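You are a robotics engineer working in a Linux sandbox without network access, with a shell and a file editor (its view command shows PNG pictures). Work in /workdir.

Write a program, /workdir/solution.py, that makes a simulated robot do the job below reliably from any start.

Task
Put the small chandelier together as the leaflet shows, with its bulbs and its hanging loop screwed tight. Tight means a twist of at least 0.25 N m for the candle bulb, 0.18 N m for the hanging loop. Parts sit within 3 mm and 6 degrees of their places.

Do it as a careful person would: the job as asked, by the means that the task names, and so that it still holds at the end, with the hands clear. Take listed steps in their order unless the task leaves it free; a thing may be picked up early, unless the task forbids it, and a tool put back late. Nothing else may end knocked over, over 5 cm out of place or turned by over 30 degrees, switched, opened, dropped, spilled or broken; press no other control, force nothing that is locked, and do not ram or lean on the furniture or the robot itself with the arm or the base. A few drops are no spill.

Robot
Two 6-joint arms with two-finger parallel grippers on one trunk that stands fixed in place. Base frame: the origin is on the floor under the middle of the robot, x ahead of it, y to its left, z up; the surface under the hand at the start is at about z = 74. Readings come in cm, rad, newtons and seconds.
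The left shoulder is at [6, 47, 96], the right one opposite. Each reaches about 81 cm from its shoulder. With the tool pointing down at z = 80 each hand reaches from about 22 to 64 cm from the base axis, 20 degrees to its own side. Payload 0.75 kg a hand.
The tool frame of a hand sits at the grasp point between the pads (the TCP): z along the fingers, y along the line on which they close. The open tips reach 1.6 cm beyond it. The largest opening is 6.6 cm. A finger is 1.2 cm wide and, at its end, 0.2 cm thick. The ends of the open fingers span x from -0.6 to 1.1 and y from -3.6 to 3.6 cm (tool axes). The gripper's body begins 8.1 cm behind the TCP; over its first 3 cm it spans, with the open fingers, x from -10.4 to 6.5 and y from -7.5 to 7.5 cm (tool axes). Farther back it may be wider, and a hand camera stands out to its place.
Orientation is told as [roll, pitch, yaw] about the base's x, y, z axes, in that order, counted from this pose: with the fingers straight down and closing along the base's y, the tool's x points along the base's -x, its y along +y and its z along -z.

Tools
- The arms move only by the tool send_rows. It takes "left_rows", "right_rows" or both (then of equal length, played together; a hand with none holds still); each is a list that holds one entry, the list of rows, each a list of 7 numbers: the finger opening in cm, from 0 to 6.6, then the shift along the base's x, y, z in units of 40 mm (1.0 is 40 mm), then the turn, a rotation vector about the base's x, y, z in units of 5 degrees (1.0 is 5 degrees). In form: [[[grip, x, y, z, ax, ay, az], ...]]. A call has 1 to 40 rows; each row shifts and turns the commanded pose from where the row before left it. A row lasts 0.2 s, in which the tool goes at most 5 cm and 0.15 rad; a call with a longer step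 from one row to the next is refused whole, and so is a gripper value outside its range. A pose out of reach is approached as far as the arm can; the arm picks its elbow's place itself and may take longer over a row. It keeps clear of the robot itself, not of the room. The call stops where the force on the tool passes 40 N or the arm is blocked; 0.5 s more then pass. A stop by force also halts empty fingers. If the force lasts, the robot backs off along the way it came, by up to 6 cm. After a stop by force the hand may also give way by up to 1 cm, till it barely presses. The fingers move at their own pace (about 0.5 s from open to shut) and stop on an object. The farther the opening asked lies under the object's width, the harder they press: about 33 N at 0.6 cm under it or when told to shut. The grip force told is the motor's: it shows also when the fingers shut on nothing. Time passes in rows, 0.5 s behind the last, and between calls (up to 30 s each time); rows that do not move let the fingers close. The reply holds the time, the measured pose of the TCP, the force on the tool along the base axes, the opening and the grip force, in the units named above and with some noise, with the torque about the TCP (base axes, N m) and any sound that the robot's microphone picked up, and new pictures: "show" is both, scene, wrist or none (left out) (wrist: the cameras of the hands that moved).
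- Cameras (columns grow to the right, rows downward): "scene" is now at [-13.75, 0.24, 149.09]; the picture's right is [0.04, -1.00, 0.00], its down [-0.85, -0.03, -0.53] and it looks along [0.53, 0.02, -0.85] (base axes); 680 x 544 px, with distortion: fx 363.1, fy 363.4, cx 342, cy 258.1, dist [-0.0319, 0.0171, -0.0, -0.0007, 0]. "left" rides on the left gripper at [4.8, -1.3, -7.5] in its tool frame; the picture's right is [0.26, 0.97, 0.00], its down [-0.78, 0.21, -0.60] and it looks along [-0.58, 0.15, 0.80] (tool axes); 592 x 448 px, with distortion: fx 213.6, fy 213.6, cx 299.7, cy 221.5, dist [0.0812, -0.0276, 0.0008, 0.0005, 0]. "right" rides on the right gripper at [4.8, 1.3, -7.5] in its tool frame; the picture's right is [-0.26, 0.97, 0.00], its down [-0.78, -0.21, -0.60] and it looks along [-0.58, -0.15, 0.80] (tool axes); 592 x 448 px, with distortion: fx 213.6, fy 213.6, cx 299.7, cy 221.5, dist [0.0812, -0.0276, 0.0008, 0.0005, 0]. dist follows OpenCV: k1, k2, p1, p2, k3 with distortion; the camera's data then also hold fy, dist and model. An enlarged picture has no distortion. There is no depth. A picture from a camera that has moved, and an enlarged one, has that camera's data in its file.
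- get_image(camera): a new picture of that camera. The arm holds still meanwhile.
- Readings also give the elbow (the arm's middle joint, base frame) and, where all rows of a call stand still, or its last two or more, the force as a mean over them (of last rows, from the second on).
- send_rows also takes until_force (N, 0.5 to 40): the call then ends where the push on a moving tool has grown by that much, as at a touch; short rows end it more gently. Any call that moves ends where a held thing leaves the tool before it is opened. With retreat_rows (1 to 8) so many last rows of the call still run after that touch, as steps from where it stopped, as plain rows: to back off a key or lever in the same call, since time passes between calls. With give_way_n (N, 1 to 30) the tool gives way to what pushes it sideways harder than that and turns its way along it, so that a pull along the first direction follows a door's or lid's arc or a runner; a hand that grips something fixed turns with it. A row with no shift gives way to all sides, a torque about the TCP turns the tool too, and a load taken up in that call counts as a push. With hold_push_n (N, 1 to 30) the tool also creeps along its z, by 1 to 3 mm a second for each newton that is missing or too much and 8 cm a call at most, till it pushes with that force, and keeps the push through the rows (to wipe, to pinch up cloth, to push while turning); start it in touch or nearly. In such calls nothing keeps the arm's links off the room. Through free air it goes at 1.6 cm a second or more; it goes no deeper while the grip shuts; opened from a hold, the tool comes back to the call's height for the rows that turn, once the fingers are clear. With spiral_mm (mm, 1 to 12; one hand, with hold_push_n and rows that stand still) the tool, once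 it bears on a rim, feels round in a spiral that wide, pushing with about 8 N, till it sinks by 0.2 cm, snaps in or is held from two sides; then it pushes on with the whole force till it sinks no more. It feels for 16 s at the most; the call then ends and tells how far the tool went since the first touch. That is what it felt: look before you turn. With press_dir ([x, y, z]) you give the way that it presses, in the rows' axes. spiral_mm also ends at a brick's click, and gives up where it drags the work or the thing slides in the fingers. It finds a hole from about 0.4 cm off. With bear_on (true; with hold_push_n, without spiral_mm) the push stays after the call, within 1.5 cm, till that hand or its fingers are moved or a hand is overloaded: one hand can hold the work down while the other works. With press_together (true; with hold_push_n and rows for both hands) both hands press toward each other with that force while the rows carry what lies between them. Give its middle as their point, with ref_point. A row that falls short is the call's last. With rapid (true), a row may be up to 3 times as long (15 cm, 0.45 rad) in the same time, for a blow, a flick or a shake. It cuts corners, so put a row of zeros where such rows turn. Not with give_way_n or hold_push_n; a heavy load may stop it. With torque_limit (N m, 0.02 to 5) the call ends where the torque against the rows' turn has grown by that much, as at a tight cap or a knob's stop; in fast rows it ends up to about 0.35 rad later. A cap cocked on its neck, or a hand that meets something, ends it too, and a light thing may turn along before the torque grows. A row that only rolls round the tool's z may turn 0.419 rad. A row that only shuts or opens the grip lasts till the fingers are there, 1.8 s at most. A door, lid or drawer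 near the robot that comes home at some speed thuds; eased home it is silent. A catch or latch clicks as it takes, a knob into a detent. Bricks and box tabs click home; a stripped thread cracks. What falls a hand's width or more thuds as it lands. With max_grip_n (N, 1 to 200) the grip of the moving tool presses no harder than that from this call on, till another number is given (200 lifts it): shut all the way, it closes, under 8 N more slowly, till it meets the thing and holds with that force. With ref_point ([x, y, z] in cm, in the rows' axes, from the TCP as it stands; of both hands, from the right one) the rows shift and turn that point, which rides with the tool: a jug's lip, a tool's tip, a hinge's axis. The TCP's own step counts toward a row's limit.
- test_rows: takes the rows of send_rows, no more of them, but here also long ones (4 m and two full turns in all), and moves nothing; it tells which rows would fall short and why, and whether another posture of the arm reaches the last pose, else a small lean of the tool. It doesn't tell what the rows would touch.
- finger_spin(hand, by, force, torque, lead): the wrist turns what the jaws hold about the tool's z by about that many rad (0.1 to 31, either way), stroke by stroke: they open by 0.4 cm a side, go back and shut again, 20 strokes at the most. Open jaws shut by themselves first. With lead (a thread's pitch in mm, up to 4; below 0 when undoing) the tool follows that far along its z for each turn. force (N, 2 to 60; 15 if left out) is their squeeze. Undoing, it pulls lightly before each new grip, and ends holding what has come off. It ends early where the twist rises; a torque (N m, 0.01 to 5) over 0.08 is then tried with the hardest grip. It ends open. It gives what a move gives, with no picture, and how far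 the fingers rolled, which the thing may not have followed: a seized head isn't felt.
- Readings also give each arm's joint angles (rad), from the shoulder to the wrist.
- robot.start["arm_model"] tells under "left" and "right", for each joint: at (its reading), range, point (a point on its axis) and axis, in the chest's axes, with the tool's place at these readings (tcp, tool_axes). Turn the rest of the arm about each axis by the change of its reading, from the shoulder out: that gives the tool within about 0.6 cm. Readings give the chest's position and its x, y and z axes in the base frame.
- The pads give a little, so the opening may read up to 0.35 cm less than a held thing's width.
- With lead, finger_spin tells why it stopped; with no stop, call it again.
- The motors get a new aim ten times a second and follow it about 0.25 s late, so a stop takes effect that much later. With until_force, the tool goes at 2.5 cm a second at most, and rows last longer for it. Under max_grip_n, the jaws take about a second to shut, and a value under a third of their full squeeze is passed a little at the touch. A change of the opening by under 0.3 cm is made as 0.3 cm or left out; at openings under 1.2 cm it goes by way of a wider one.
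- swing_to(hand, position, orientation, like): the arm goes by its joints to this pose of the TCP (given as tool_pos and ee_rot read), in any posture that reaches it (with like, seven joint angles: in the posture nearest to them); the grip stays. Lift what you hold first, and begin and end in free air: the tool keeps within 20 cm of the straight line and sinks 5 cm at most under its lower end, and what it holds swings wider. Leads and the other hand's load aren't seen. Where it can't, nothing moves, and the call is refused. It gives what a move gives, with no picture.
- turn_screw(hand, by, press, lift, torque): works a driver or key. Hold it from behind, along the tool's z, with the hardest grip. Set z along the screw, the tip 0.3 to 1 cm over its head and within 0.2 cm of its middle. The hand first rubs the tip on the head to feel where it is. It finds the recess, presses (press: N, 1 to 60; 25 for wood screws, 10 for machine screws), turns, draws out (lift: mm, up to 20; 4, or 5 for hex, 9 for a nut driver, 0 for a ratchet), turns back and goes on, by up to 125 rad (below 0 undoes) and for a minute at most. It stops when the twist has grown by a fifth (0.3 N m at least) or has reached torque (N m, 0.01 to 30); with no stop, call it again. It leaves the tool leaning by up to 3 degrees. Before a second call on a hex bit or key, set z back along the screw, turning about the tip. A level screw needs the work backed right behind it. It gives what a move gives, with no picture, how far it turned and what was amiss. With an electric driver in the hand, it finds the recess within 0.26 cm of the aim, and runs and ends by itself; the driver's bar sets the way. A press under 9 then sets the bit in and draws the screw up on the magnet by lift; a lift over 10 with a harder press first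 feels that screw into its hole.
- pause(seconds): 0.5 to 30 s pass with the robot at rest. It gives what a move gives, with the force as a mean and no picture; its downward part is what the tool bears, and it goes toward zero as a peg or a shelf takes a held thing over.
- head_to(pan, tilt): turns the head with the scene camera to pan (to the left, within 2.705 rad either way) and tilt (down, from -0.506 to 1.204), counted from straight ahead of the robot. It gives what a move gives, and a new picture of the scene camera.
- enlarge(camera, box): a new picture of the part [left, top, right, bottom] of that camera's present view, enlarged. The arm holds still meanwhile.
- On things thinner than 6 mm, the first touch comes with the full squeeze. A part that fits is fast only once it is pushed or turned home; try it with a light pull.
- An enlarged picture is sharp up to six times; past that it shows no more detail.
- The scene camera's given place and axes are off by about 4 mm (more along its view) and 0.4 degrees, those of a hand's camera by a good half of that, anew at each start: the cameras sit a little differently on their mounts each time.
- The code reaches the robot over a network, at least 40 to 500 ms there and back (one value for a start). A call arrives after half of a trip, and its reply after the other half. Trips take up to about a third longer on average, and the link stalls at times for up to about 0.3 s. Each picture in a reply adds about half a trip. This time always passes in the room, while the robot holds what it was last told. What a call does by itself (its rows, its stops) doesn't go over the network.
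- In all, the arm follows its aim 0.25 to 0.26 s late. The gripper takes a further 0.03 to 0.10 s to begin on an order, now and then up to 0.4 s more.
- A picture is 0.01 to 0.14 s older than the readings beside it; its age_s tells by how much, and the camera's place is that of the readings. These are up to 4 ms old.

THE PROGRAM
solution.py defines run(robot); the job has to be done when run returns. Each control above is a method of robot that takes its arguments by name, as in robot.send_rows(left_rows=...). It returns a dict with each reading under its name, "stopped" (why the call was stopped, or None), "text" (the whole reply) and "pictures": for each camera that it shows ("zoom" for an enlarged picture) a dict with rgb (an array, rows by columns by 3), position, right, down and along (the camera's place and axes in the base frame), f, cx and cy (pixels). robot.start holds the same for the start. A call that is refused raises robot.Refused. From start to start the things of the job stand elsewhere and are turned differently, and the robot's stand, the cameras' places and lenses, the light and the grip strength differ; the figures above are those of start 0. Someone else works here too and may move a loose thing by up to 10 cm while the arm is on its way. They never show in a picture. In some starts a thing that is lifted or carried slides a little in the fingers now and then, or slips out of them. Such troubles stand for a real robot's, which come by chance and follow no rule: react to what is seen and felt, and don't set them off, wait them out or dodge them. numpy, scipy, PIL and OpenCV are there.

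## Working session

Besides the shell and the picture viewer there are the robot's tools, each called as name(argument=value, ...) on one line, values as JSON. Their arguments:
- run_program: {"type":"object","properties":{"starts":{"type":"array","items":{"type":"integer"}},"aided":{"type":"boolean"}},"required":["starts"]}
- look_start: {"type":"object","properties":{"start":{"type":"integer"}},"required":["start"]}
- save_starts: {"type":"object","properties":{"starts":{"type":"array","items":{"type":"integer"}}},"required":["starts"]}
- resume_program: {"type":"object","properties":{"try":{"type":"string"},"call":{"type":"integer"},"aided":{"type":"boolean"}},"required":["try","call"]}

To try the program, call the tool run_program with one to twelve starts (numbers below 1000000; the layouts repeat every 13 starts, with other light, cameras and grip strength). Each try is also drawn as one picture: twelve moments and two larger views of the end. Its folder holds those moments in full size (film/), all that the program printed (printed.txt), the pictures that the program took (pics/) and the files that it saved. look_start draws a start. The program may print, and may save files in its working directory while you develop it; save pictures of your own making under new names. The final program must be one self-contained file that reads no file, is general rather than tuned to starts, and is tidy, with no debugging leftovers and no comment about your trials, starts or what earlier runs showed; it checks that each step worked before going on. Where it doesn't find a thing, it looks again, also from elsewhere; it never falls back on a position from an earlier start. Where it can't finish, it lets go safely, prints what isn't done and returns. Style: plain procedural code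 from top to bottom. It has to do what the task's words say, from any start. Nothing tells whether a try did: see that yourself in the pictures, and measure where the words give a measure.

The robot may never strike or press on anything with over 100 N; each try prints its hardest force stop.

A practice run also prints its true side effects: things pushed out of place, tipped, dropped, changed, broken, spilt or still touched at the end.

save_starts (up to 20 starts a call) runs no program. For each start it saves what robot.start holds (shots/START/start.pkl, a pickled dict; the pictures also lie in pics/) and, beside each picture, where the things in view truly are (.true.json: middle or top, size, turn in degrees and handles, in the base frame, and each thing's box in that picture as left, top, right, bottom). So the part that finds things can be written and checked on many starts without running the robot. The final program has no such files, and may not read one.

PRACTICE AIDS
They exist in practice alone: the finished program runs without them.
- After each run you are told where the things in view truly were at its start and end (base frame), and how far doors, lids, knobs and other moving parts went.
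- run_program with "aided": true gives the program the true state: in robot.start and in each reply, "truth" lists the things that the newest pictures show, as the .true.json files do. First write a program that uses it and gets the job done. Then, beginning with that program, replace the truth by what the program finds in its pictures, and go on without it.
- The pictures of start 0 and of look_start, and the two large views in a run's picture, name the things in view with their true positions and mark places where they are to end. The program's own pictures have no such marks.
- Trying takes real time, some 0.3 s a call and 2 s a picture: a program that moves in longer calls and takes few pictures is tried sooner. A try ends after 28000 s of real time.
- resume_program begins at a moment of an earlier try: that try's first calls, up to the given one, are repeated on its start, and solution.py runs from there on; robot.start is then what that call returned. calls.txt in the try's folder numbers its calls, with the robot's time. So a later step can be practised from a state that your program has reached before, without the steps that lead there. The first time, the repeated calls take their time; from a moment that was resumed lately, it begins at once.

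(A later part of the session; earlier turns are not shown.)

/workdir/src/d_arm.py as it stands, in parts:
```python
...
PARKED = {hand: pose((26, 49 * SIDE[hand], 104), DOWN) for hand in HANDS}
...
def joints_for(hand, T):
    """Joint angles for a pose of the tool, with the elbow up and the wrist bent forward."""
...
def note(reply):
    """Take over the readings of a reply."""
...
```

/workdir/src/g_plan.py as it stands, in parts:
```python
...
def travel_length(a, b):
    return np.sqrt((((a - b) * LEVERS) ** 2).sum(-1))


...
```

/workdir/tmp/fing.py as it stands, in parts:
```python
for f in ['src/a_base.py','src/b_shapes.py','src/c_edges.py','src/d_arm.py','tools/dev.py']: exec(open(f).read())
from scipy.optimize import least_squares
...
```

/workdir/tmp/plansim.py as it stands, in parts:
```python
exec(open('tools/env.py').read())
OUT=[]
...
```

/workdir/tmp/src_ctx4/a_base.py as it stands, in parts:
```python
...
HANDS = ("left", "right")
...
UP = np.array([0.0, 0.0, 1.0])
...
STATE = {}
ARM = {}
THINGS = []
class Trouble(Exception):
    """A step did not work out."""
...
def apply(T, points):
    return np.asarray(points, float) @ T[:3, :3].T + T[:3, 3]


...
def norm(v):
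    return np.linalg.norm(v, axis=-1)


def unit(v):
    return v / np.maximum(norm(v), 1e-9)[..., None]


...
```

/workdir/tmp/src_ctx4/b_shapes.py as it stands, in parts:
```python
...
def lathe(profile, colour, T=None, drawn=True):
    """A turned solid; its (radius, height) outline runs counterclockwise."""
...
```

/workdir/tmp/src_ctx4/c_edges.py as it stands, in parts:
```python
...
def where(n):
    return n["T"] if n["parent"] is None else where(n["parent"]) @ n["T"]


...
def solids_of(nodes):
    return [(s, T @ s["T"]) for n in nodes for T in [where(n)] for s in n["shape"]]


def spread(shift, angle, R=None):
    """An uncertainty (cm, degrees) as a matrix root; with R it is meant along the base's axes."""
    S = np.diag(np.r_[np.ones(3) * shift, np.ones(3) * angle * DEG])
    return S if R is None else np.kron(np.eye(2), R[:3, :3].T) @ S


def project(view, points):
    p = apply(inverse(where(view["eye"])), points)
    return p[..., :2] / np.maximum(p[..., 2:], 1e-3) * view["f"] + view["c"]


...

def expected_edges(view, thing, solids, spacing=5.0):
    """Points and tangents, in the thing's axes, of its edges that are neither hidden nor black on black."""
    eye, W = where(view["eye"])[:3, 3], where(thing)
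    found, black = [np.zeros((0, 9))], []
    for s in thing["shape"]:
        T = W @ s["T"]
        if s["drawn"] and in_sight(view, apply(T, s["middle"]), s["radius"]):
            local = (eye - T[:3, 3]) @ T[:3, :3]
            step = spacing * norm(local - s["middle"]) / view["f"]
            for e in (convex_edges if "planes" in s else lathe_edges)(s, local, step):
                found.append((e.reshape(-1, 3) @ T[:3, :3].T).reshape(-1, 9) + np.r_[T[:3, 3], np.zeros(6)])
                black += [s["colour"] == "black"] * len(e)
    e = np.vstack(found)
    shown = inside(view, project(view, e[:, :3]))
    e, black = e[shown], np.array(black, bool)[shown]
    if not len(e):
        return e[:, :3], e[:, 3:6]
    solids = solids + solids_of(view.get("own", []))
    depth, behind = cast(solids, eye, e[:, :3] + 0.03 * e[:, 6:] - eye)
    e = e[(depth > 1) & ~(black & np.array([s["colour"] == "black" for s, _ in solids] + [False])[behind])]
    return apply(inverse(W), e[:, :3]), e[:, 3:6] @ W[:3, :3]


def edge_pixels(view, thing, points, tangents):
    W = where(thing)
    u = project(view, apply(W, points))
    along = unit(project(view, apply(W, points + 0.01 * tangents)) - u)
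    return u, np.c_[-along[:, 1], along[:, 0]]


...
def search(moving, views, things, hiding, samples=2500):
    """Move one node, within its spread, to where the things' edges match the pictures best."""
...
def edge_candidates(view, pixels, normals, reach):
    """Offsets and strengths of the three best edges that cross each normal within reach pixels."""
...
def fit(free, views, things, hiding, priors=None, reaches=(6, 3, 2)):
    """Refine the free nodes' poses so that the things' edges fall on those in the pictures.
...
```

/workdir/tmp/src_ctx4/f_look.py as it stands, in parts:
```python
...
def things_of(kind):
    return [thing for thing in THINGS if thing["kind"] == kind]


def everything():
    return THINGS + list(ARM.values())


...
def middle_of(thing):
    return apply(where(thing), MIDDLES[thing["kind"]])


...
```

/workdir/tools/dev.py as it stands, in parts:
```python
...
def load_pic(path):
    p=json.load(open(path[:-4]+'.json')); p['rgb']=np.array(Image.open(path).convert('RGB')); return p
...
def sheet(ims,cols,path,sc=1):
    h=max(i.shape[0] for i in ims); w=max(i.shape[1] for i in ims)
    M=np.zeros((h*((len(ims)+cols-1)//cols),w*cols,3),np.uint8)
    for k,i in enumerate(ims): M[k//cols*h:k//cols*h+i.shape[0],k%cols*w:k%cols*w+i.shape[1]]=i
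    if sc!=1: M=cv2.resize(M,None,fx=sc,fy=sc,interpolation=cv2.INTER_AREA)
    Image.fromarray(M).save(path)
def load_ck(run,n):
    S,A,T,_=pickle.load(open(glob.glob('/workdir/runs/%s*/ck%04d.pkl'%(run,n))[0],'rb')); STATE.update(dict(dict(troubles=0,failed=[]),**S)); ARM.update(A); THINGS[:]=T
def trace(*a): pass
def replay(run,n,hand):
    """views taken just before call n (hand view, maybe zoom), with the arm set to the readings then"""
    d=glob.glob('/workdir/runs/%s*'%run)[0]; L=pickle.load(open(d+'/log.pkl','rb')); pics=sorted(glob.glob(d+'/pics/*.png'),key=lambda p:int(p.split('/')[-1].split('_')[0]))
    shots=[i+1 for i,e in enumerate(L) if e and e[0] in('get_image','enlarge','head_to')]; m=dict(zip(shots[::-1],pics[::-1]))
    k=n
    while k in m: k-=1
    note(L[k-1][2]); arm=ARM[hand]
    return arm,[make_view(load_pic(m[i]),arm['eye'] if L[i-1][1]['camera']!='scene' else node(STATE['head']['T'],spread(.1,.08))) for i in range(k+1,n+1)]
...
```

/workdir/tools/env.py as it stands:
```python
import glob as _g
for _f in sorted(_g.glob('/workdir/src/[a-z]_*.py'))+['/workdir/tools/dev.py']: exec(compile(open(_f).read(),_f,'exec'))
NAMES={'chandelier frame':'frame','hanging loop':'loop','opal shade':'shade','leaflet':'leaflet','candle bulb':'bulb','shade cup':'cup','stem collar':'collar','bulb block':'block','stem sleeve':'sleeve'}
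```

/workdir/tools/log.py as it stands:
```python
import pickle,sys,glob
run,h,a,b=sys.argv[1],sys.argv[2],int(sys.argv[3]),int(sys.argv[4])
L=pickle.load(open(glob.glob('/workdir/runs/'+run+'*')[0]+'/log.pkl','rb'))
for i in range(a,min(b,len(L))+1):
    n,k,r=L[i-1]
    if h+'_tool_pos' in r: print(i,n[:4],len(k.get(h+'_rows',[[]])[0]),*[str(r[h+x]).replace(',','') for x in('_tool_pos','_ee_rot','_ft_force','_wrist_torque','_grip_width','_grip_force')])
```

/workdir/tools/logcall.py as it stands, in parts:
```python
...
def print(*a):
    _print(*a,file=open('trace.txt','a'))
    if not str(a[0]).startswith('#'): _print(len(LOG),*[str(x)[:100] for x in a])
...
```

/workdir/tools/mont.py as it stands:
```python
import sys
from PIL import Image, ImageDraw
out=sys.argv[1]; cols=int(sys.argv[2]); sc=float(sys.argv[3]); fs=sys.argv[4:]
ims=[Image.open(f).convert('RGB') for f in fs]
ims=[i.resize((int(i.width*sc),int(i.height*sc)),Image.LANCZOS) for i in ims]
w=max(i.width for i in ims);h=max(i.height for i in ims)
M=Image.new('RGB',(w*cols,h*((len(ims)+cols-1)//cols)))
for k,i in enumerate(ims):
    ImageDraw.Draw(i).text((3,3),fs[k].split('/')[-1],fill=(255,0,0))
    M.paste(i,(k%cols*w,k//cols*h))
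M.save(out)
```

```bash
cd /workdir; grep -E "CARRY|DRAG|Trouble" runs/028_start140/trace.txt | cut -c1-110 | awk 'NR<14 || NR>48'; echo; sed -n '1,22p' runs/028_start138/trace.txt | cut -c1-190
```

```text
#26 CARRY loop right [37.3  -1.23 74.92] -> [26. 14. 74.] lean 64.00 0.00
#43 CARRY cup right [32.5  -8.99 74.82] -> [26.  4. 74.] lean -0.00 0.00
#60 DRAG right [ 46.81 -21.65  81.4 ] [28.22 -8.21 81.4 ] (np.complex128(39.83336228312529-10.183011989781278j
Trouble: stopped in row 3 (right hand): the held thing left the tool; the commanded pose is now the measured o
#84 DRAG right [53.99 -3.44 81.38] [40.25  4.35 81.38] (np.complex128(42.72204556968663-6.9580830849300765j), 
#109 DRAG right [ 35.48 -15.95  81.23] [24.79 -6.08 81.23] (np.complex128(36.146901850550165-3.854089170477772
#134 CARRY sleeve right [ 55.1  -35.54  78.  ] -> [36.71 -4.32 78.56] lean -0.00 0.00
#177 CARRY collar right [ 37.14 -23.8   75.  ] -> [36.63 -4.33 86.58] lean -0.00 0.00
#212 CARRY loop right [26.24 13.59 76.51] -> [ 30. -12.  74.] lean 32.00 0.00
#229 CARRY loop right [ 29.93 -11.95  76.51] -> [ 30. -12.  74.] lean 32.00 0.00
#246 CARRY loop right [ 30.04 -11.9   76.51] -> [ 30. -12.  74.] lean 32.00 0.00
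#263 CARRY loop right [ 29.91 -11.89  76.51] -> [ 30. -12.  74.] lean 32.00 0.00
#280 CARRY loop right [ 29.85 -12.07  76.51] -> [ 30. -12.  74.] lean 32.00 0.00
#927 CARRY loop right [ 30.14 -11.91  76.51] -> [ 30. -12.  74.] lean 32.00 0.00
#944 CARRY loop right [ 30.12 -11.98  76.51] -> [ 30. -12.  74.] lean 32.00 0.00
#962 CARRY loop right [ 29.99 -11.86  76.51] -> [ 30. -12.  74.] lean 32.00 0.00
#980 CARRY loop right [ 30.11 -11.74  76.52] -> [36.67 -4.3  89.22] lean -0.00 0.00
#1121 CARRY cup right [26.19  4.15 74.82] -> [ 44.28 -13.29  78.57] lean -0.00 0.00
#1157 CARRY cup left [38.11 22.42 74.82] -> [25.09 -6.45 78.59] lean 20.00 0.00
#1193 CARRY cup left [35.99 11.15 74.82] -> [40.69  6.7  78.55] lean -0.00 0.00
#1235 CARRY bulb right [ 36.16 -35.19  75.58] -> [40.52  6.8  81.53] lean -32.00 0.00
#1334 CARRY bulb right [ 50.08 -45.29  75.57] -> [ 44.34 -13.19  81.52] lean 41.00 0.00
#1422 CARRY bulb right [ 61.9  -37.54  75.56] -> [25.08 -6.43 81.54] lean -32.00 0.00
#1512 CARRY shade left [47.37 25.92 78.9 ] -> [26.  2. 74.] lean -0.00 0.00
#1534 CARRY shade right [25.95  2.14 78.89] -> [ 44.41 -13.21  78.98] lean -0.00 0.00
#1576 CARRY shade left [71.74 30.22 78.89] -> [25.   -6.52 79.03] lean 41.00 0.00
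#1633 CARRY shade left [67.06 12.13 78.89] -> [40.42  6.78 78.96] lean 41.00 0.00

#26 DRAG right [37.92  9.37 81.23] [23.26 -1.66 81.23] (np.complex128(34.58541624784541+1.333205421080487j), np.float64(1.2648557110923557))
#28 obs  [-0.19 0.04 0.12|0.1 -0.0 0.1] fr [-0.09 0.01 0.00|0.0 0.0 0.0] ['128/134']
#50 obs  [-0.08 -0.03 0.02|0.1 0.3 0.1] fr [0.11 0.49 0.01|-0.1 -0.2 0.4] ['443/484']
#50 CARRY bulb left [70.64 15.48 75.55] -> [48.   55.79 74.47] lean 28.21 0.56
#54 obs  [0.13 0.02 0.19|-0.1 0.1 0.1] bu [0.01 0.08 0.04|-0.1 0.0 0.0] ['68/73']
#57 pinched bulb 0.00
Trouble: the jaws missed the bulb
#65 lost bulb [70.54 15.5  75.56] 7 38
#65 refreshed []
#65 CARRY sleeve right [ 34.45 -15.23  78.  ] -> [34.18  1.55 78.56] lean 20.00 0.00
#67 obs  [0.00 0.02 -0.03|-0.2 0.2 0.0] sl [0.05 0.07 -0.00|0.1 -0.1 0.0] ['75/82']
#74 obs  [-0.02 0.07 0.02|0.1 0.2 0.1] sl [-0.01 -0.07 0.13|-1.2 0.5 0.0] fr [0.04 0.00 0.01|-0.0 -0.1 -0.1] ['91/92', '565/583']
#77 obs  [-0.03 0.09 0.05|0.2 0.1 0.0] sl [-0.00 0.00 0.00|-0.0 -0.0 -0.0] fr [-0.01 -0.01 0.01|-0.0 -0.1 0.0] ['92/92', '578/597']
#82   in 5 [-0.04 -0.01 -0.39] -0.02
#92 down 9 [0.   0.   0.05] 0.00 0.43
#98 obs  [-0.03 0.06 0.05|0.2 0.2 0.1] sl [0.03 -0.09 -0.06|-0.6 0.4 0.0] fr [0.01 0.02 0.01|-0.1 -0.2 0.0] ['65/70', '681/702']
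#98 RESULT sleeve [-0.05 -0.04 -0.01] 0.70
#98 CARRY collar right [ 48.09 -31.17  74.99] -> [34.13  1.55 86.57] lean 20.00 0.00
#100 obs  [0.01 -0.05 0.08|-0.2 -0.1 -0.3] co [0.05 0.01 0.00|0.0 0.0 -0.0] ['52/53']
#108 obs  [-0.08 0.07 0.02|0.1 0.2 -0.0] co [0.00 -0.00 0.08|-0.2 0.1 0.0] fr [0.00 -0.01 0.01|0.0 -0.3 0.1] ['74/75', '447/466']
#111 obs  [-0.04 0.03 0.07|0.0 0.1 -0.1] co [-0.00 -0.00 0.00|0.1 -0.0 -0.0] fr [0.01 0.01 0.01|0.0 -0.3 -0.0] ['73/74', '461/488']
#120   in 9 [-0.07  0.01 -0.34] 0.10
```

```bash
cd /workdir && grep -vE "rolled|STROKE|torque grew" runs/028_start135/trace.txt | sed -n '/#7[0-9] /,/#9[0-9] /p;/#289/,/#445/p' | cut -c1-190 | head -70
```

```text
#70   in 9 [ 0.01 -0.02 -0.33] -0.06
#78 down 7 [ 0.01 -0.04  0.12] 0.00 0.43
#84 obs  [0.00 -0.06 0.00|-0.1 -0.0 0.0] sl [0.06 -0.32 -0.01|-2.5 -0.4 0.0] fr [-0.00 -0.01 0.01|0.1 0.0 0.1] ['118/124', '651/688']
#84 RESULT sleeve [0.28 0.08 0.11] 2.52
Trouble: the sleeve does not sit in its place
#89 refreshed []
#89 CARRY sleeve left [37.77 15.27 82.68] -> [37.67 15.24 78.56] lean -0.00 0.00
#91 obs  [-0.02 -0.04 0.02|0.0 0.1 -0.0] sl [-0.06 0.30 0.07|2.7 0.4 -0.0] ['74/78']
```

```bash
cd /workdir && grep -vE "rolled|STROKE|torque grew" runs/028_start135/trace.txt | sed -n '/CARRY cup/,/#44[0-9]/p' | cut -c1-170 | head -50; python tools/mont.py tmp/a.png 1 0.8 runs/028_start135/v0084.jpg runs/028_start135/v0363.jpg; sed -n 4,12p runs/028_start135/trace.txt | cut -c1-170
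```

```text
#291 CARRY cup left [46.26 34.62 74.81] -> [49.53 15.28 78.55] lean -0.00 0.00
#294 obs  [0.01 0.10 0.10|0.4 -0.1 0.6] cu [-1.76 -0.72 -0.00|-0.0 -0.0 0.0] ['17/81']
#296 obs  [-0.06 -0.11 0.09|0.0 -0.1 -0.0] cu [-1.62 0.22 -0.00|-0.0 0.0 0.0] ['12/170']
Trouble: the cup or a thing near it is not where it was
#301 lost cup [42.87 34.12 74.81] 5 51
#301 refreshed []
#301 CARRY cup left [40.01 41.97 74.82] -> [49.52 15.25 78.56] lean 20.00 0.00
#303 obs  [-0.00 -0.04 -0.08|-0.2 0.4 -0.1] cu [0.01 -0.02 -0.01|0.0 0.0 -0.0] ['72/72']
#310 obs  [-0.13 -0.00 -0.02|0.2 0.1 -0.3] cu [0.01 -0.01 0.11|4.4 -1.8 -2.0] fr [0.02 -0.01 0.01|-0.2 0.1 -0.1] ['136/154', '211/263']
#313 obs  [-0.02 0.07 -0.08|0.2 -0.0 0.0] cu [0.01 0.00 0.05|-0.5 -0.6 -4.2] fr [-0.01 -0.01 0.01|-0.3 0.1 0.1] ['140/156', '199/239']
#324   in 11 [ 0.01 -0.05 -0.36] 0.00
#327 down 2 [ 0.03 -0.03  0.33] 0.00 0.48
#333 obs  [-0.04 0.07 0.02|0.0 -0.1 -0.1] cu [-0.04 -0.04 -0.22|1.4 0.5 0.0] fr [-0.01 0.00 0.02|0.0 -0.0 -0.0] ['105/117', '344/393']
#333 RESULT cup [ 0.08 -0.03  0.09] 1.54
#333 CARRY cup left [71.4  27.9  74.82] -> [31.93  4.92 78.64] lean 32.00 0.00
#335 obs  [-0.10 -0.15 -0.20|0.2 1.0 -0.3] cu [0.05 0.13 -0.01|0.0 0.0 0.0] ['75/75']
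#343 obs  [0.01 0.02 0.06|0.1 0.1 0.1] cu [0.11 -0.02 0.05|-3.4 -3.7 0.2] fr [0.03 -0.02 -0.00|0.1 -0.0 -0.0] ['70/71', '204/226']
#346 obs  [0.00 -0.02 0.08|-0.2 -0.0 -0.0] cu [-0.01 -0.02 -0.01|-1.5 0.7 0.0] fr [-0.01 0.04 0.00|0.1 -0.0 0.1] ['68/68', '177/192']
#354   in 8 [-0.03 -0.02 -0.42] 0.22
#357 down 2 [-0.04  0.05  0.15] 0.01 0.50
#363 obs  [0.06 0.00 0.00|-0.1 -0.0 -0.0] cu [0.02 0.11 -0.21|5.3 1.6 -0.0] fr [0.03 0.01 -0.00|0.1 -0.0 -0.0] ['80/83', '185/204']
#363 RESULT cup [ 0.05 -0.03  0.19] 5.54
Trouble: the cup does not sit in its place
#368 refreshed []
#368 CARRY cup left [32.01  4.84 79.52] -> [31.95  4.92 78.56] lean 20.00 0.00
#370 obs  [0.00 -0.06 -0.03|0.0 0.1 -0.0] cu [-0.02 0.04 -0.25|-1.4 -0.6 -0.0] ['46/46']
#377 obs  [-0.04 0.01 0.00|-0.1 0.4 0.4] cu [0.03 -0.09 0.19|-2.2 -0.8 -0.7] fr [0.01 -0.04 -0.00|-0.0 -0.0 -0.1] ['74/97', '195/223']
#381 obs  [-0.09 0.00 0.02|0.1 0.5 0.0] cu [-0.08 0.11 -0.26|-3.4 -0.4 -0.0] fr [-0.02 -0.02 0.00|0.1 0.0 0.1] ['79/96', '138/167']
#389   in 8 [-0.04  0.07 -0.28] 0.11
#408 down 17 [-0.04  0.1   0.88] 0.00 0.26
#414 obs  [-0.01 0.02 -0.01|0.1 -0.1 -0.1] cu [0.01 0.04 1.56|-1.0 -4.1 -0.0] fr [-0.14 0.17 0.01|-0.0 0.1 -1.3] ['38/104', '174/257']
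#414 RESULT cup [-0.01  0.53  2.48] 4.59
Trouble: the cup does not sit in its place
#419 lost cup [31.97  4.87 81.87] 13 46
#419 refreshed ['cup']
#421 obs  [-0.08 0.16 -0.05|0.1 -0.1 0.1] []
#423 obs  [0.07 -0.10 -0.01|-0.1 0.0 0.1] []
#425 CARRY cup right [33.38  3.13 76.78] -> [31.54  5.2  78.56] lean 55.00 0.00
#427 obs  [-0.08 -0.02 0.07|0.1 0.1 -0.2] cu [-0.01 1.84 -1.57|-5.5 0.0 0.0] ['17/45']
#429 obs  [-0.07 -0.03 0.08|0.0 0.1 -0.1] cu [-0.00 0.02 0.13|-4.4 0.0 -0.0] ['21/96']
Trouble: the cup or a thing near it is not where it was
#434 lost cup [33.53  5.61 76.79] 8 28
#434 refreshed ['cup']
#436 obs  [-0.03 0.09 -0.03|0.1 -0.1 -0.0] []
#438 obs  [0.09 -0.10 -0.03|-0.1 -0.0 -0.0] []
#440 CARRY cup right [33.3   2.96 76.78] -> [31.55  5.2  78.56] lean -55.00 0.00
#455 CARRY cup right [33.35  3.03 76.78] -> [31.55  5.19 78.56] lean -64.00 0.00
#457 obs  [0.06 0.03 -0.00|0.0 -0.1 0.0] cu [0.01 0.55 0.07|-24.9 0.3 0.0] ['19/52']
#459 obs  [0.06 0.04 -0.00|0.0 -0.1 0.0] cu [-0.01 1.57 1.92|1.6 0.0 0.0] ['40/127']
Trouble: the cup or a thing near it is not where it was
#46 obs  [-0.03 0.02 0.01|0.1 -0.1 -0.4] bu [0.16 -0.48 0.57|-7.7 0.0 2.2] ['92/140']
#46 obs  [0.00 0.03 0.01|0.2 -0.1 -0.1] bu [-0.01 0.01 0.00|0.1 -0.0 0.0] ['142/151']
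#46 CARRY sleeve left [ 32.61 -18.13  78.  ] -> [37.64 15.23 78.57] lean 41.00 0.00
#48 obs  [0.03 0.04 0.04|0.1 0.0 0.1] sl [-0.05 0.01 0.00|-0.1 -0.0 0.0] ['77/81']
#58 obs  [0.08 -0.06 0.07|-0.1 -0.1 0.0] sl [-0.01 -0.02 0.16|-0.3 0.2 0.0] fr [0.04 0.03 -0.00|-0.2 0.1 -0.1] ['127/140', '337/360']
#61 obs  [0.04 -0.10 0.00|-0.1 -0.1 0.0] sl [0.00 -0.01 0.01|-0.1 -0.0 -0.1] fr [-0.02 -0.00 -0.00|-0.2 0.0 0.0] ['128/138', '323/342']
#70   in 9 [ 0.01 -0.02 -0.33] -0.06
#78 down 7 [ 0.01 -0.04  0.12] 0.00 0.43
#84 obs  [0.00 -0.06 0.00|-0.1 -0.0 0.0] sl [0.06 -0.32 -0.01|-2.5 -0.4 0.0] fr [-0.00 -0.01 0.01|0.1 0.0 0.1] ['118/124', '651/688']
```

View /workdir/tmp/a.png

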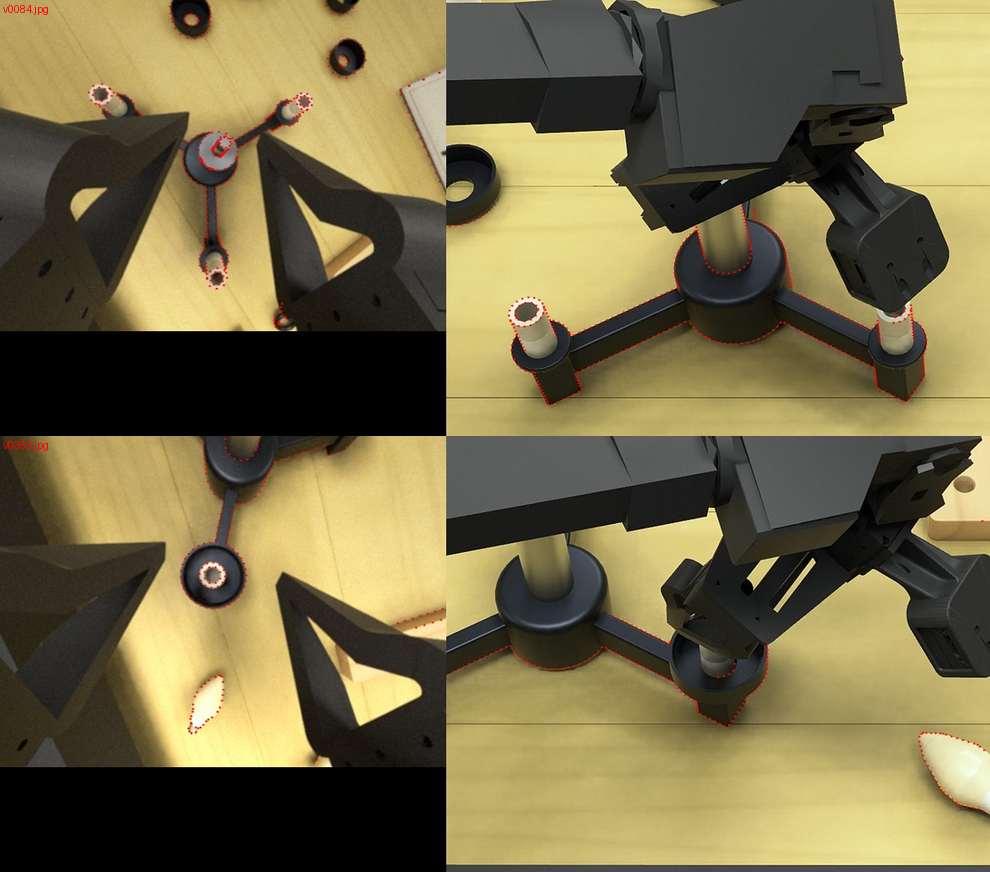

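```bash
cd /workdir && python - <<'E'
from PIL import Image
d='runs/028_start135/'
ims=[Image.open(d+'v0381.jpg'),Image.open(d+'v0414.jpg')]
o=Image.open(d+'v0419.jpg').crop((560,230,900,520)).resize((560,478))
M=Image.new('RGB',(1238+560,1090))
for k,i in enumerate(ims): M.paste(i,(0,545*k))
M.paste(o,(1238,0)); M.resize((1350,818)).save('tmp/a.png')
E
python tools/log.py 028_start135 left 389 409 | cut -c1-150 | awk 'NR<6||NR%3==0'
```

```text
389 send 1 [31.78 4.89 83.74] [-0.033 0.295 2.685] [-2.1 5.3 1.7] [-0.22 0.01 0.02] 5.44 29.2
390 send 6 [32.12 4.56 81.49] [-0.026 0.31 2.691] [1.5 -2.8 13.9] [0.21 0.07 0.15] 5.03 28.1
391 send 1 [31.75 4.87 81.53] [-0.03 0.297 2.683] [8.4 -11.7 -5.3] [-0.24 -0.12 -0.07] 5.03 29.0
392 send 1 [31.75 4.89 81.58] [-0.031 0.295 2.685] [-1.9 5.6 -0.9] [-0.22 -0.14 -0.06] 5.03 28.9
393 send 1 [31.76 4.88 81.57] [-0.031 0.295 2.685] [-3.0 7.6 1.7] [-0.16 -0.11 -0.06] 5.03 29.1
394 send 1 [31.77 4.87 81.5] [-0.038 0.286 2.681] [-2.4 9.3 2.8] [-0.19 -0.11 -0.07] 5.03 28.7
397 send 1 [31.73 4.87 81.62] [-0.033 0.297 2.684] [0.2 4.2 -0.8] [-0.24 -0.14 -0.1] 5.03 28.8
400 send 1 [31.77 4.85 81.5] [-0.035 0.293 2.684] [0.7 3.7 9.8] [0.04 -0.18 -0.03] 5.03 28.8
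403 send 1 [31.76 4.82 81.46] [-0.03 0.3 2.679] [6.7 -7.0 0.2] [0.16 0.05 0.0] 5.03 28.5
406 send 1 [31.75 4.83 81.52] [-0.033 0.293 2.688] [2.5 1.0 3.9] [0.15 0.07 0.05] 5.03 28.7
409 send 1 [31.77 4.87 81.52] [-0.038 0.295 2.679] [-1.8 3.9 -3.0] [-0.2 -0.12 -0.1] 5.03 28.0
```

View /workdir/tmp/a.png

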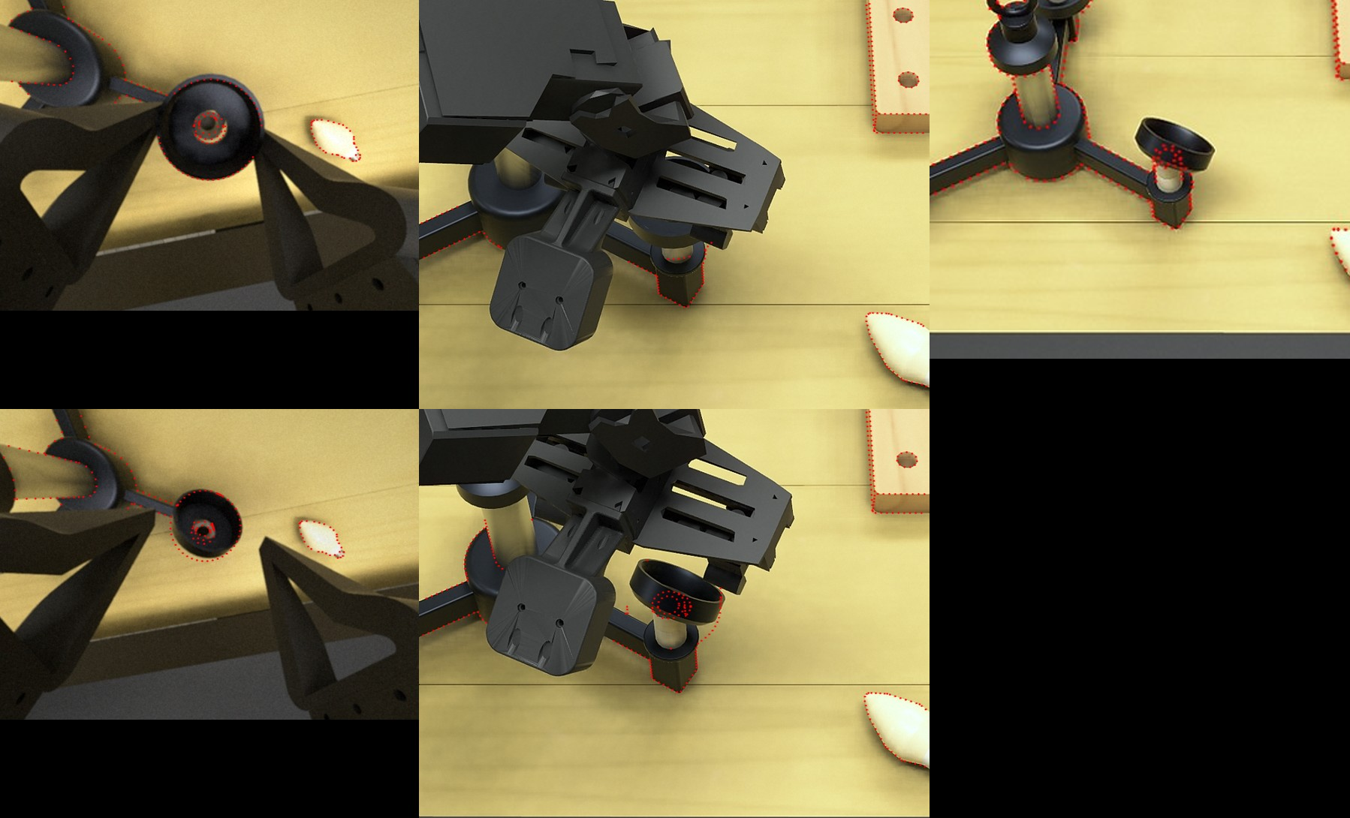

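```bash
cd /workdir && grep -hE "obs .* cu .* fr " runs/028_start13[2679]/trace.txt runs/028_start14[12]/trace.txt | sed -E 's/obs .* cu/cu/; s/fr \[[^]]*\]//' | awk 'NR%3==1' | head -20; cat > tmp/t1.py <<'E'
exec(open('tools/env.py').read())
import os
ims=[]
for run,n,hand in (('028_start135',310,'left'),('028_start135',343,'left'),('028_start135',333,'left')):
    load_ck(run,301); arm,views=replay(run,n,hand)
    v=Image.open('runs/%s/v%04d.jpg'%(run,n)); v=np.array(v)
    if n!=333: c=v[60:280,170:390]
    else: c=v[130:410,558+200:558+480]
    c=(255*(c/255.)**0.55).astype(np.uint8); ims.append(cv2.resize(c,(600,600),interpolation=cv2.INTER_CUBIC))
sheet(ims,3,'tmp/a.png',0.85)
E
OMP_NUM_THREADS=1 python tmp/t1.py
```

```text
#288 cu [0.05 0.08 0.15|-4.7 1.8 0.1]  ['104/124', '270/282']
#322 cu [0.01 0.01 0.16|-0.3 0.1 2.5]  ['129/141', '329/363']
#357 cu [-0.02 0.01 0.18|-0.6 0.2 -0.1]  ['142/163', '231/259']
#304 cu [-0.19 -0.22 0.06|0.5 0.5 -0.4]  ['98/135', '347/378']
#358 cu [0.01 -0.06 0.19|-3.3 1.8 5.6]  ['161/181', '328/350']
#395 cu [-0.02 0.02 0.06|-1.7 0.9 -0.1]  ['143/160', '262/275']
#257 cu [-0.04 -0.02 0.22|-1.7 4.1 -1.4]  ['138/159', '252/288']
#294 cu [0.42 0.10 0.04|-0.9 2.0 0.0]  ['43/45', '143/167']
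#385 cu [-0.02 -0.02 0.03|0.1 -0.3 -0.1]  ['45/50', '104/123']
#502 cu [0.03 0.01 -0.04|-0.2 0.5 -0.0]  ['105/127', '296/320']
#551 cu [-0.01 0.01 0.04|0.4 0.1 -4.0]  ['138/149', '305/330']
#388 cu [0.03 0.06 -0.08|3.1 -3.0 -3.8]  ['118/144', '265/299']
#435 cu [0.04 0.04 0.08|1.9 -0.9 0.1]  ['95/113', '69/91']
#474 cu [-0.06 -0.11 0.67|-2.3 0.1 -0.0]  ['95/117', '206/247']
#531 cu [-0.06 0.00 0.26|-1.9 3.1 -4.8]  ['111/142', '297/335']
#318 cu [0.07 0.07 0.07|-3.6 2.2 0.0]  ['110/130', '257/286']
#355 cu [-0.03 -0.00 0.15|-3.5 3.2 1.0]  ['148/167', '236/251']
#429 cu [-0.12 -0.11 -0.05|-2.9 3.0 -0.0]  ['136/143', '326/332']
#461 cu [0.04 -0.05 0.16|-0.1 -1.4 -0.0]  ['78/97', '228/252']
#302 cu [0.04 0.02 -0.08|-0.1 -1.6 -0.1]  ['107/130', '168/178']Traceback (most recent call last):
  File "/workdir/tmp/t1.py", line 5, in <module>
    load_ck(run,301); arm,views=replay(run,n,hand)
    ~~~~~~~^^^^^^^^^
  File "/workdir/tools/dev.py", line 24, in load_ck
    S,A,T,_=pickle.load(open(glob.glob('/workdir/runs/%s*/ck%04d.pkl'%(run,n))[0],'rb')); STATE.update(dict(dict(troubles=0,failed=[]),**S)); ARM.update(A); THINGS[:]=T
                             ~~~~~~~~~~~~~~~~~~~~~~~~~~~~~~~~~~~~~~~~~~~~~~~~~^^^
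IndexError: list index out of range
```

View /workdir/tmp/a.png

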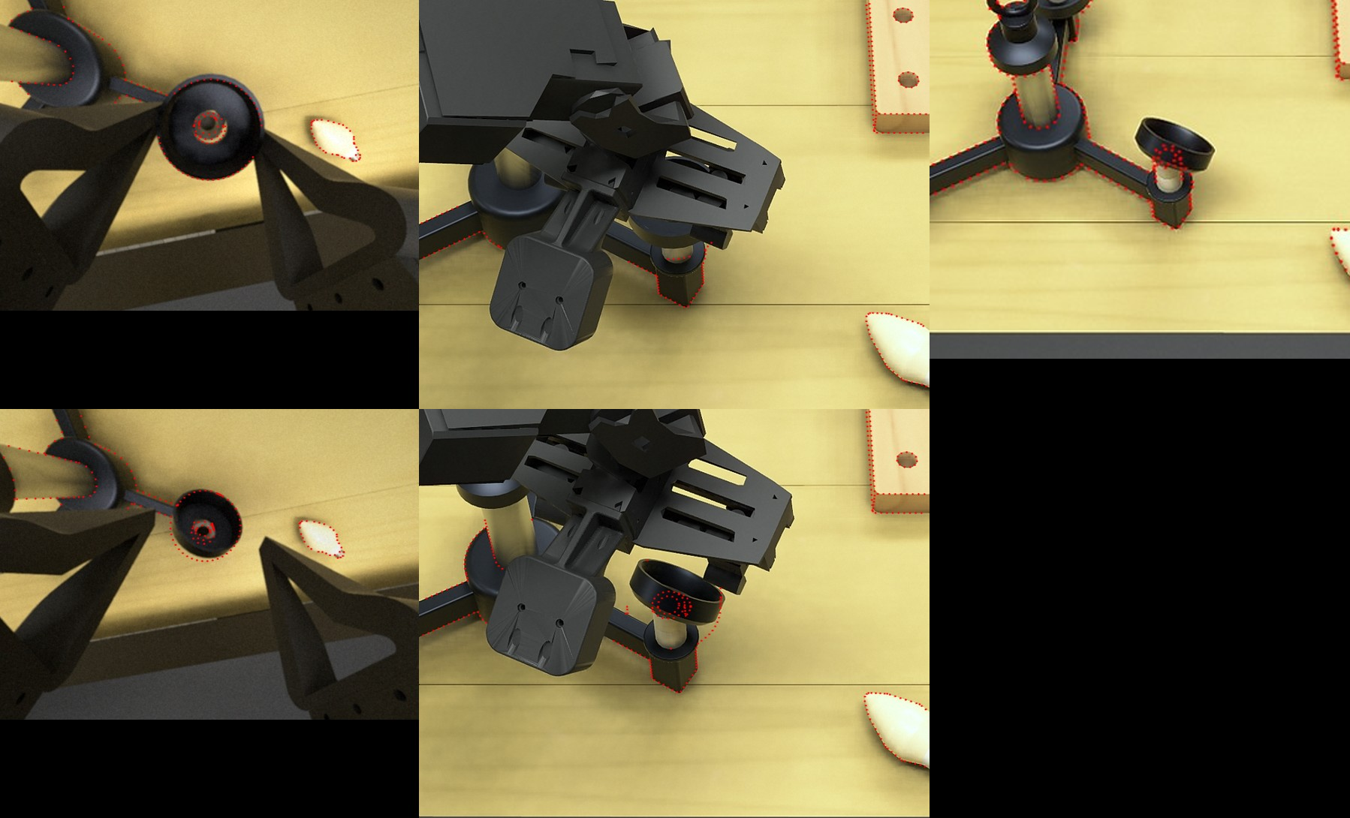

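```bash
cd /workdir && cat > tmp/t1.py <<'E'
exec(open('tools/env.py').read())
ims=[]
load_ck('028_start135',333); arm,views=replay('028_start135',333,'left')
cup=[t for t in things_of('cup') if 'slot' in t][0]; cup['T']=cup['slot']['T']
def big(v,c,h,things,k=600):
    x,y=int(c[0])-h,int(c[1])-h; im=cv2.resize((255*(v['rgb'][y:y+2*h,x:x+2*h]/255.)**0.55).astype(np.uint8),(k,k),interpolation=cv2.INTER_CUBIC)
    for t in things:
        for u in project(v,apply(where(t),expected_edges(v,t,solids_of(everything()),5)[0])):
            u=(u-[x,y]+.5)*k/2/h-.5; cv2.circle(im,(int(u[0]*16),int(u[1]*16)),20,(255,0,0),-1,cv2.LINE_AA,4)
    return im
ims.append(big(views[1],project(views[1],middle_of(cup)),125,THINGS))
arm,views=replay('028_start135',414,'left'); ims.append(big(views[1],(345,245),85,[]))
v=np.array(Image.open('runs/028_start135/v0310.jpg')); ims.append(big(dict(rgb=v),(280,185),105,[]))
sheet(ims,3,'tmp/a.png',0.85)
E
OMP_NUM_THREADS=1 python tmp/t1.py
```

```text
(no output)
```

View /workdir/tmp/a.png

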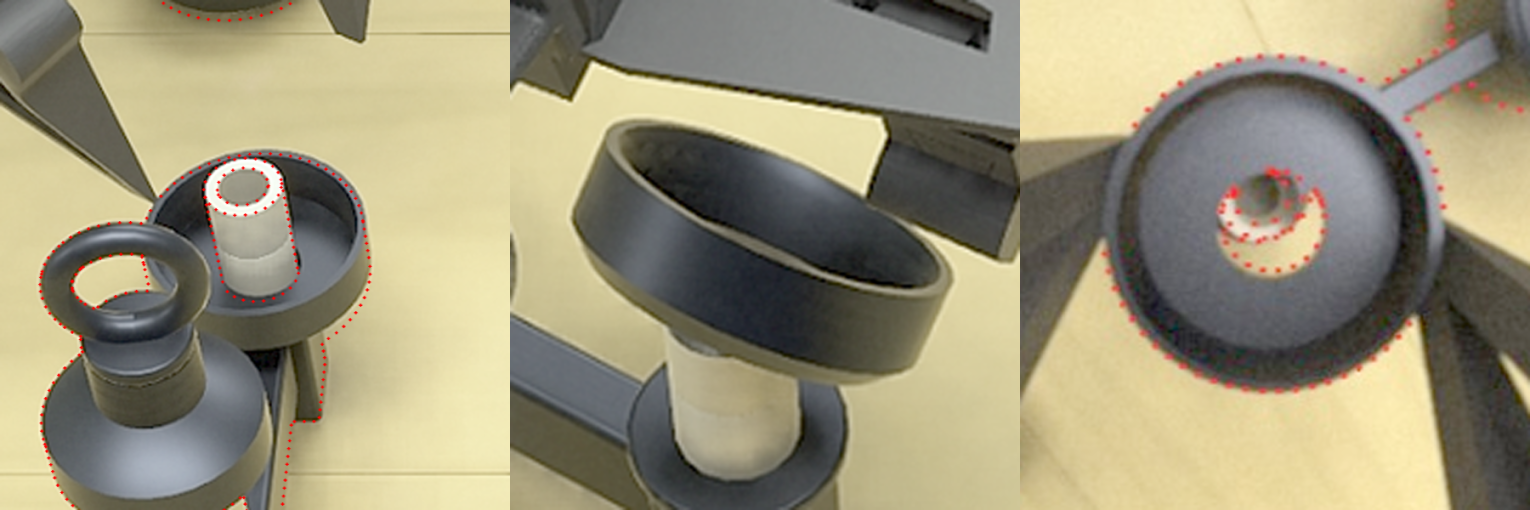

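```bash
cd /workdir && cat >> tools/dev.py <<'E'
class Done(Exception): pass
class Fake:
    """lenient replay of a logged run from call n on; moves are not matched one to one"""
    Refused=Done
    def __init__(s,run,n):
        d=glob.glob('/workdir/runs/%s*'%run)[0]; s.L=pickle.load(open(d+'/log.pkl','rb')); s.n=n
        pics=sorted(glob.glob(d+'/pics/*.png'),key=lambda p:int(p.split('/')[-1].split('_')[0]))
        s.m=dict(zip([i for i,e in enumerate(s.L) if e and e[0] in('get_image','enlarge','head_to')][::-1],pics[::-1]))
        load_ck(run,n); STATE['robot']=s; s.last=next(e[2] for e in s.L[n-1::-1] if 'left_tool_pos' in e[2])
    def move(s,**k):
        if 'max_grip_n' in k:
            j=s.n
            while j not in s.m and 'max_grip_n' not in s.L[j][1]: j+=1
            if j not in s.m: s.n=j
        if s.n not in s.m and ('max_grip_n' in k or 'max_grip_n' not in s.L[s.n][1]): s.last=s.L[s.n][2]; s.n+=1
        return s.last
    send_rows=swing_to=pause=move
    def get_image(s,camera,box=None):
        while s.n not in s.m: s.last=s.L[s.n][2]; s.n+=1; note(s.last)
        if s.L[s.n][1]['camera']!=camera:
            if camera=='scene': raise Trouble('REPLAY no zoom here')
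            s.n+=1; return s.get_image(camera)
        s.n+=1; return dict(pictures={'zoom' if box else camera:load_pic(s.m[s.n-1])},stopped=None)
    enlarge=get_image
def steps(run,pat):
    import re
    return [(int(l.split()[0][1:]),l.split()[2:4]) for l in open(glob.glob('/workdir/runs/%s*'%run)[0]+'/trace.txt') if re.search(pat,l)]
def runs(*pats): return [d.split('/')[-1] for p in pats for d in sorted(glob.glob('/workdir/runs/%s*'%p))]
E
cat > tmp/t1.py <<'E'
exec(open('tools/env.py').read())
import inspect
src=open('src/c_edges.py').read(); a=src.index('def expected_edges'); b=src.index('def edge_pixels')
exec(src[a:b].replace('s["colour"] == "black" for s, _ in solids]','s["colour"] == "black" and not (thing.get("kind")=="cup" and s is thing["shape"][0]) for s, _ in solids]'))
data=[]
for run in runs('028'):
    for n,_ in steps(run,'RESULT cup'):
        load_ck(run,n); hand=min(HANDS,key=lambda h:-travel_length(ARM[h]['q'],joints_for(h,PARKED[h])))
        arm,views=replay(run,n,hand); cup=min(things_of('cup'),key=lambda t:norm(middle_of(t)-arm['T'][:3,3]))
        if 'slot' in cup: data.append((list(THINGS),dict(ARM),cup,views))
def prof(p): return [lathe([(p[0],0),(p[1],0),(p[2],p[3]),(p[2],p[4]),(p[5],p[4]),(p[5],p[6]),(p[0],p[6])],'black')]
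p=np.array([1,2.3,2.78,.26,1.64,2.584,.24])
for it in range(3):
    A=[];B=[];stat=[]
    for T,AR,cup,views in data:
        THINGS[:]=T; ARM.update(AR); cup['shape']=prof(p); cup['T']=cup['slot']['T']; cup['spread']=spread([.1,.1,.03],.3)
        fit([cup],views,[cup],everything(),reaches=(4,2)); stat.append(cup['found']/cup['sighted'])
        for v in views:
            P,D=expected_edges(v,cup,solids_of(everything()))
            if len(P)<4: continue
            u,nn=edge_pixels(v,cup,P,D); off,pk=edge_candidates(v,u,nn,3); k=np.abs(off).argmin(1); off=off[np.arange(len(k)),k]
            rad=unit(P*[1,1,0]); W=where(cup)
            jr=((project(v,apply(W,P+.01*rad))-u)*nn).sum(1)*100; jz=((project(v,apply(W,P+.01*UP))-u)*nn).sum(1)*100
            rz_=np.c_[norm(P[:,:2]),P[:,2]]; d=norm(rz_[:,None]-cup['shape'][0]['a']); idx=np.where(d.min(1)<1e-3,d.argmin(1),-1)
            A.append(np.c_[idx,jr,jz,off,0*off+(v is views[0])])
    A=np.vstack(A); print('found',np.percentile(stat,[0,10,50]))
    for i in range(7):
        a=A[A[:,0]==i]; ok=np.abs(a[:,3])<2
        if ok.sum()>20:
            x=np.linalg.solve(a[ok,1:3].T@a[ok,1:3]+100*np.eye(2),a[ok,1:3].T@a[ok,3]); new=prof(p)[0]['a'][i]+x
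            if it==2: print(i,len(a),ok.mean().round(2),ok[a[:,4]>0].mean().round(2),np.round(new,3).tolist())
            if i==2: p[3]=new[1]
            if i==3: p[2],p[4]=new
            if i==4: p[5]=new[0]
            if i==5: p[6]=new[1]
    print(p)
E
OMP_NUM_THREADS=1 python tmp/t1.py
```

```text
Traceback (most recent call last):
  File "/workdir/tmp/t1.py", line 8, in <module>
    load_ck(run,n); hand=min(HANDS,key=lambda h:-travel_length(ARM[h]['q'],joints_for(h,PARKED[h])))
    ~~~~~~~^^^^^^^
  File "/workdir/tools/dev.py", line 24, in load_ck
    S,A,T,_=pickle.load(open(glob.glob('/workdir/runs/%s*/ck%04d.pkl'%(run,n))[0],'rb')); STATE.update(dict(dict(troubles=0,failed=[]),**S)); ARM.update(A); THINGS[:]=T
                             ~~~~~~~~~~~~~~~~~~~~~~~~~~~~~~~~~~~~~~~~~~~~~~~~~^^^
IndexError: list index out of range
```

```bash
cd /workdir && for d in runs/028*; do echo $d $(ls $d/ck* | wc -l) $(ls $d/v*.jpg | wc -l) $(ls $d/pics/*.png | wc -l) $(du -sm $d | cut -f1) $(ls $d/log.pkl); done; ls runs/028_start135/ck* | xargs -n1 basename | tr '\n' ' '; df -h /workdir | tail -1
```

```text
runs/028_start132 22 86 170 73 runs/028_start132/log.pkl
runs/028_start135 15 69 140 69 runs/028_start135/log.pkl
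runs/028_start136 22 85 169 85 runs/028_start136/log.pkl
runs/028_start137 22 92 183 81 runs/028_start137/log.pkl
runs/028_start138 19 63 136 76 runs/028_start138/log.pkl
runs/028_start139 26 99 194 99 runs/028_start139/log.pkl
runs/028_start140 66 215 385 177 runs/028_start140/log.pkl
runs/028_start141 21 86 171 82 runs/028_start141/log.pkl
runs/028_start142 20 80 160 79 runs/028_start142/log.pkl
ck0026.pkl ck0046.pkl ck0084.pkl ck0129.pkl ck0164.pkl ck0182.pkl ck0291.pkl ck0296.pkl ck0333.pkl ck0363.pkl ck0414.pkl ck0429.pkl ck0444.pkl ck0459.pkl ck0503.pkl /dev/vda        252G  3.1G   79G   4% /
```

```bash
cd /workdir && sed -i "s/    for n,_ in steps(run,'RESULT cup'):/    for n,_ in [s for s in steps(run,'RESULT cup') if s[0]!=501]:/" tmp/t1.py && OMP_NUM_THREADS=1 python tmp/t1.py
```

```text
found [0.5  0.65 0.74]
[1.   2.3  2.79 0.3  1.64 2.59 0.21]
found [0.57 0.65 0.74]
[1.   2.3  2.79 0.31 1.64 2.6  0.19]
found [0.6  0.64 0.75]
2 698 0.89 0.78 [2.78, 0.309]
3 2558 0.98 0.98 [2.796, 1.638]
4 2427 0.65 0.54 [2.597, 1.656]
5 1178 0.77 0.81 [2.56, 0.19]
6 145 0.94 0.91 [0.996, 0.28]
[1.   2.3  2.8  0.31 1.64 2.6  0.19]
```

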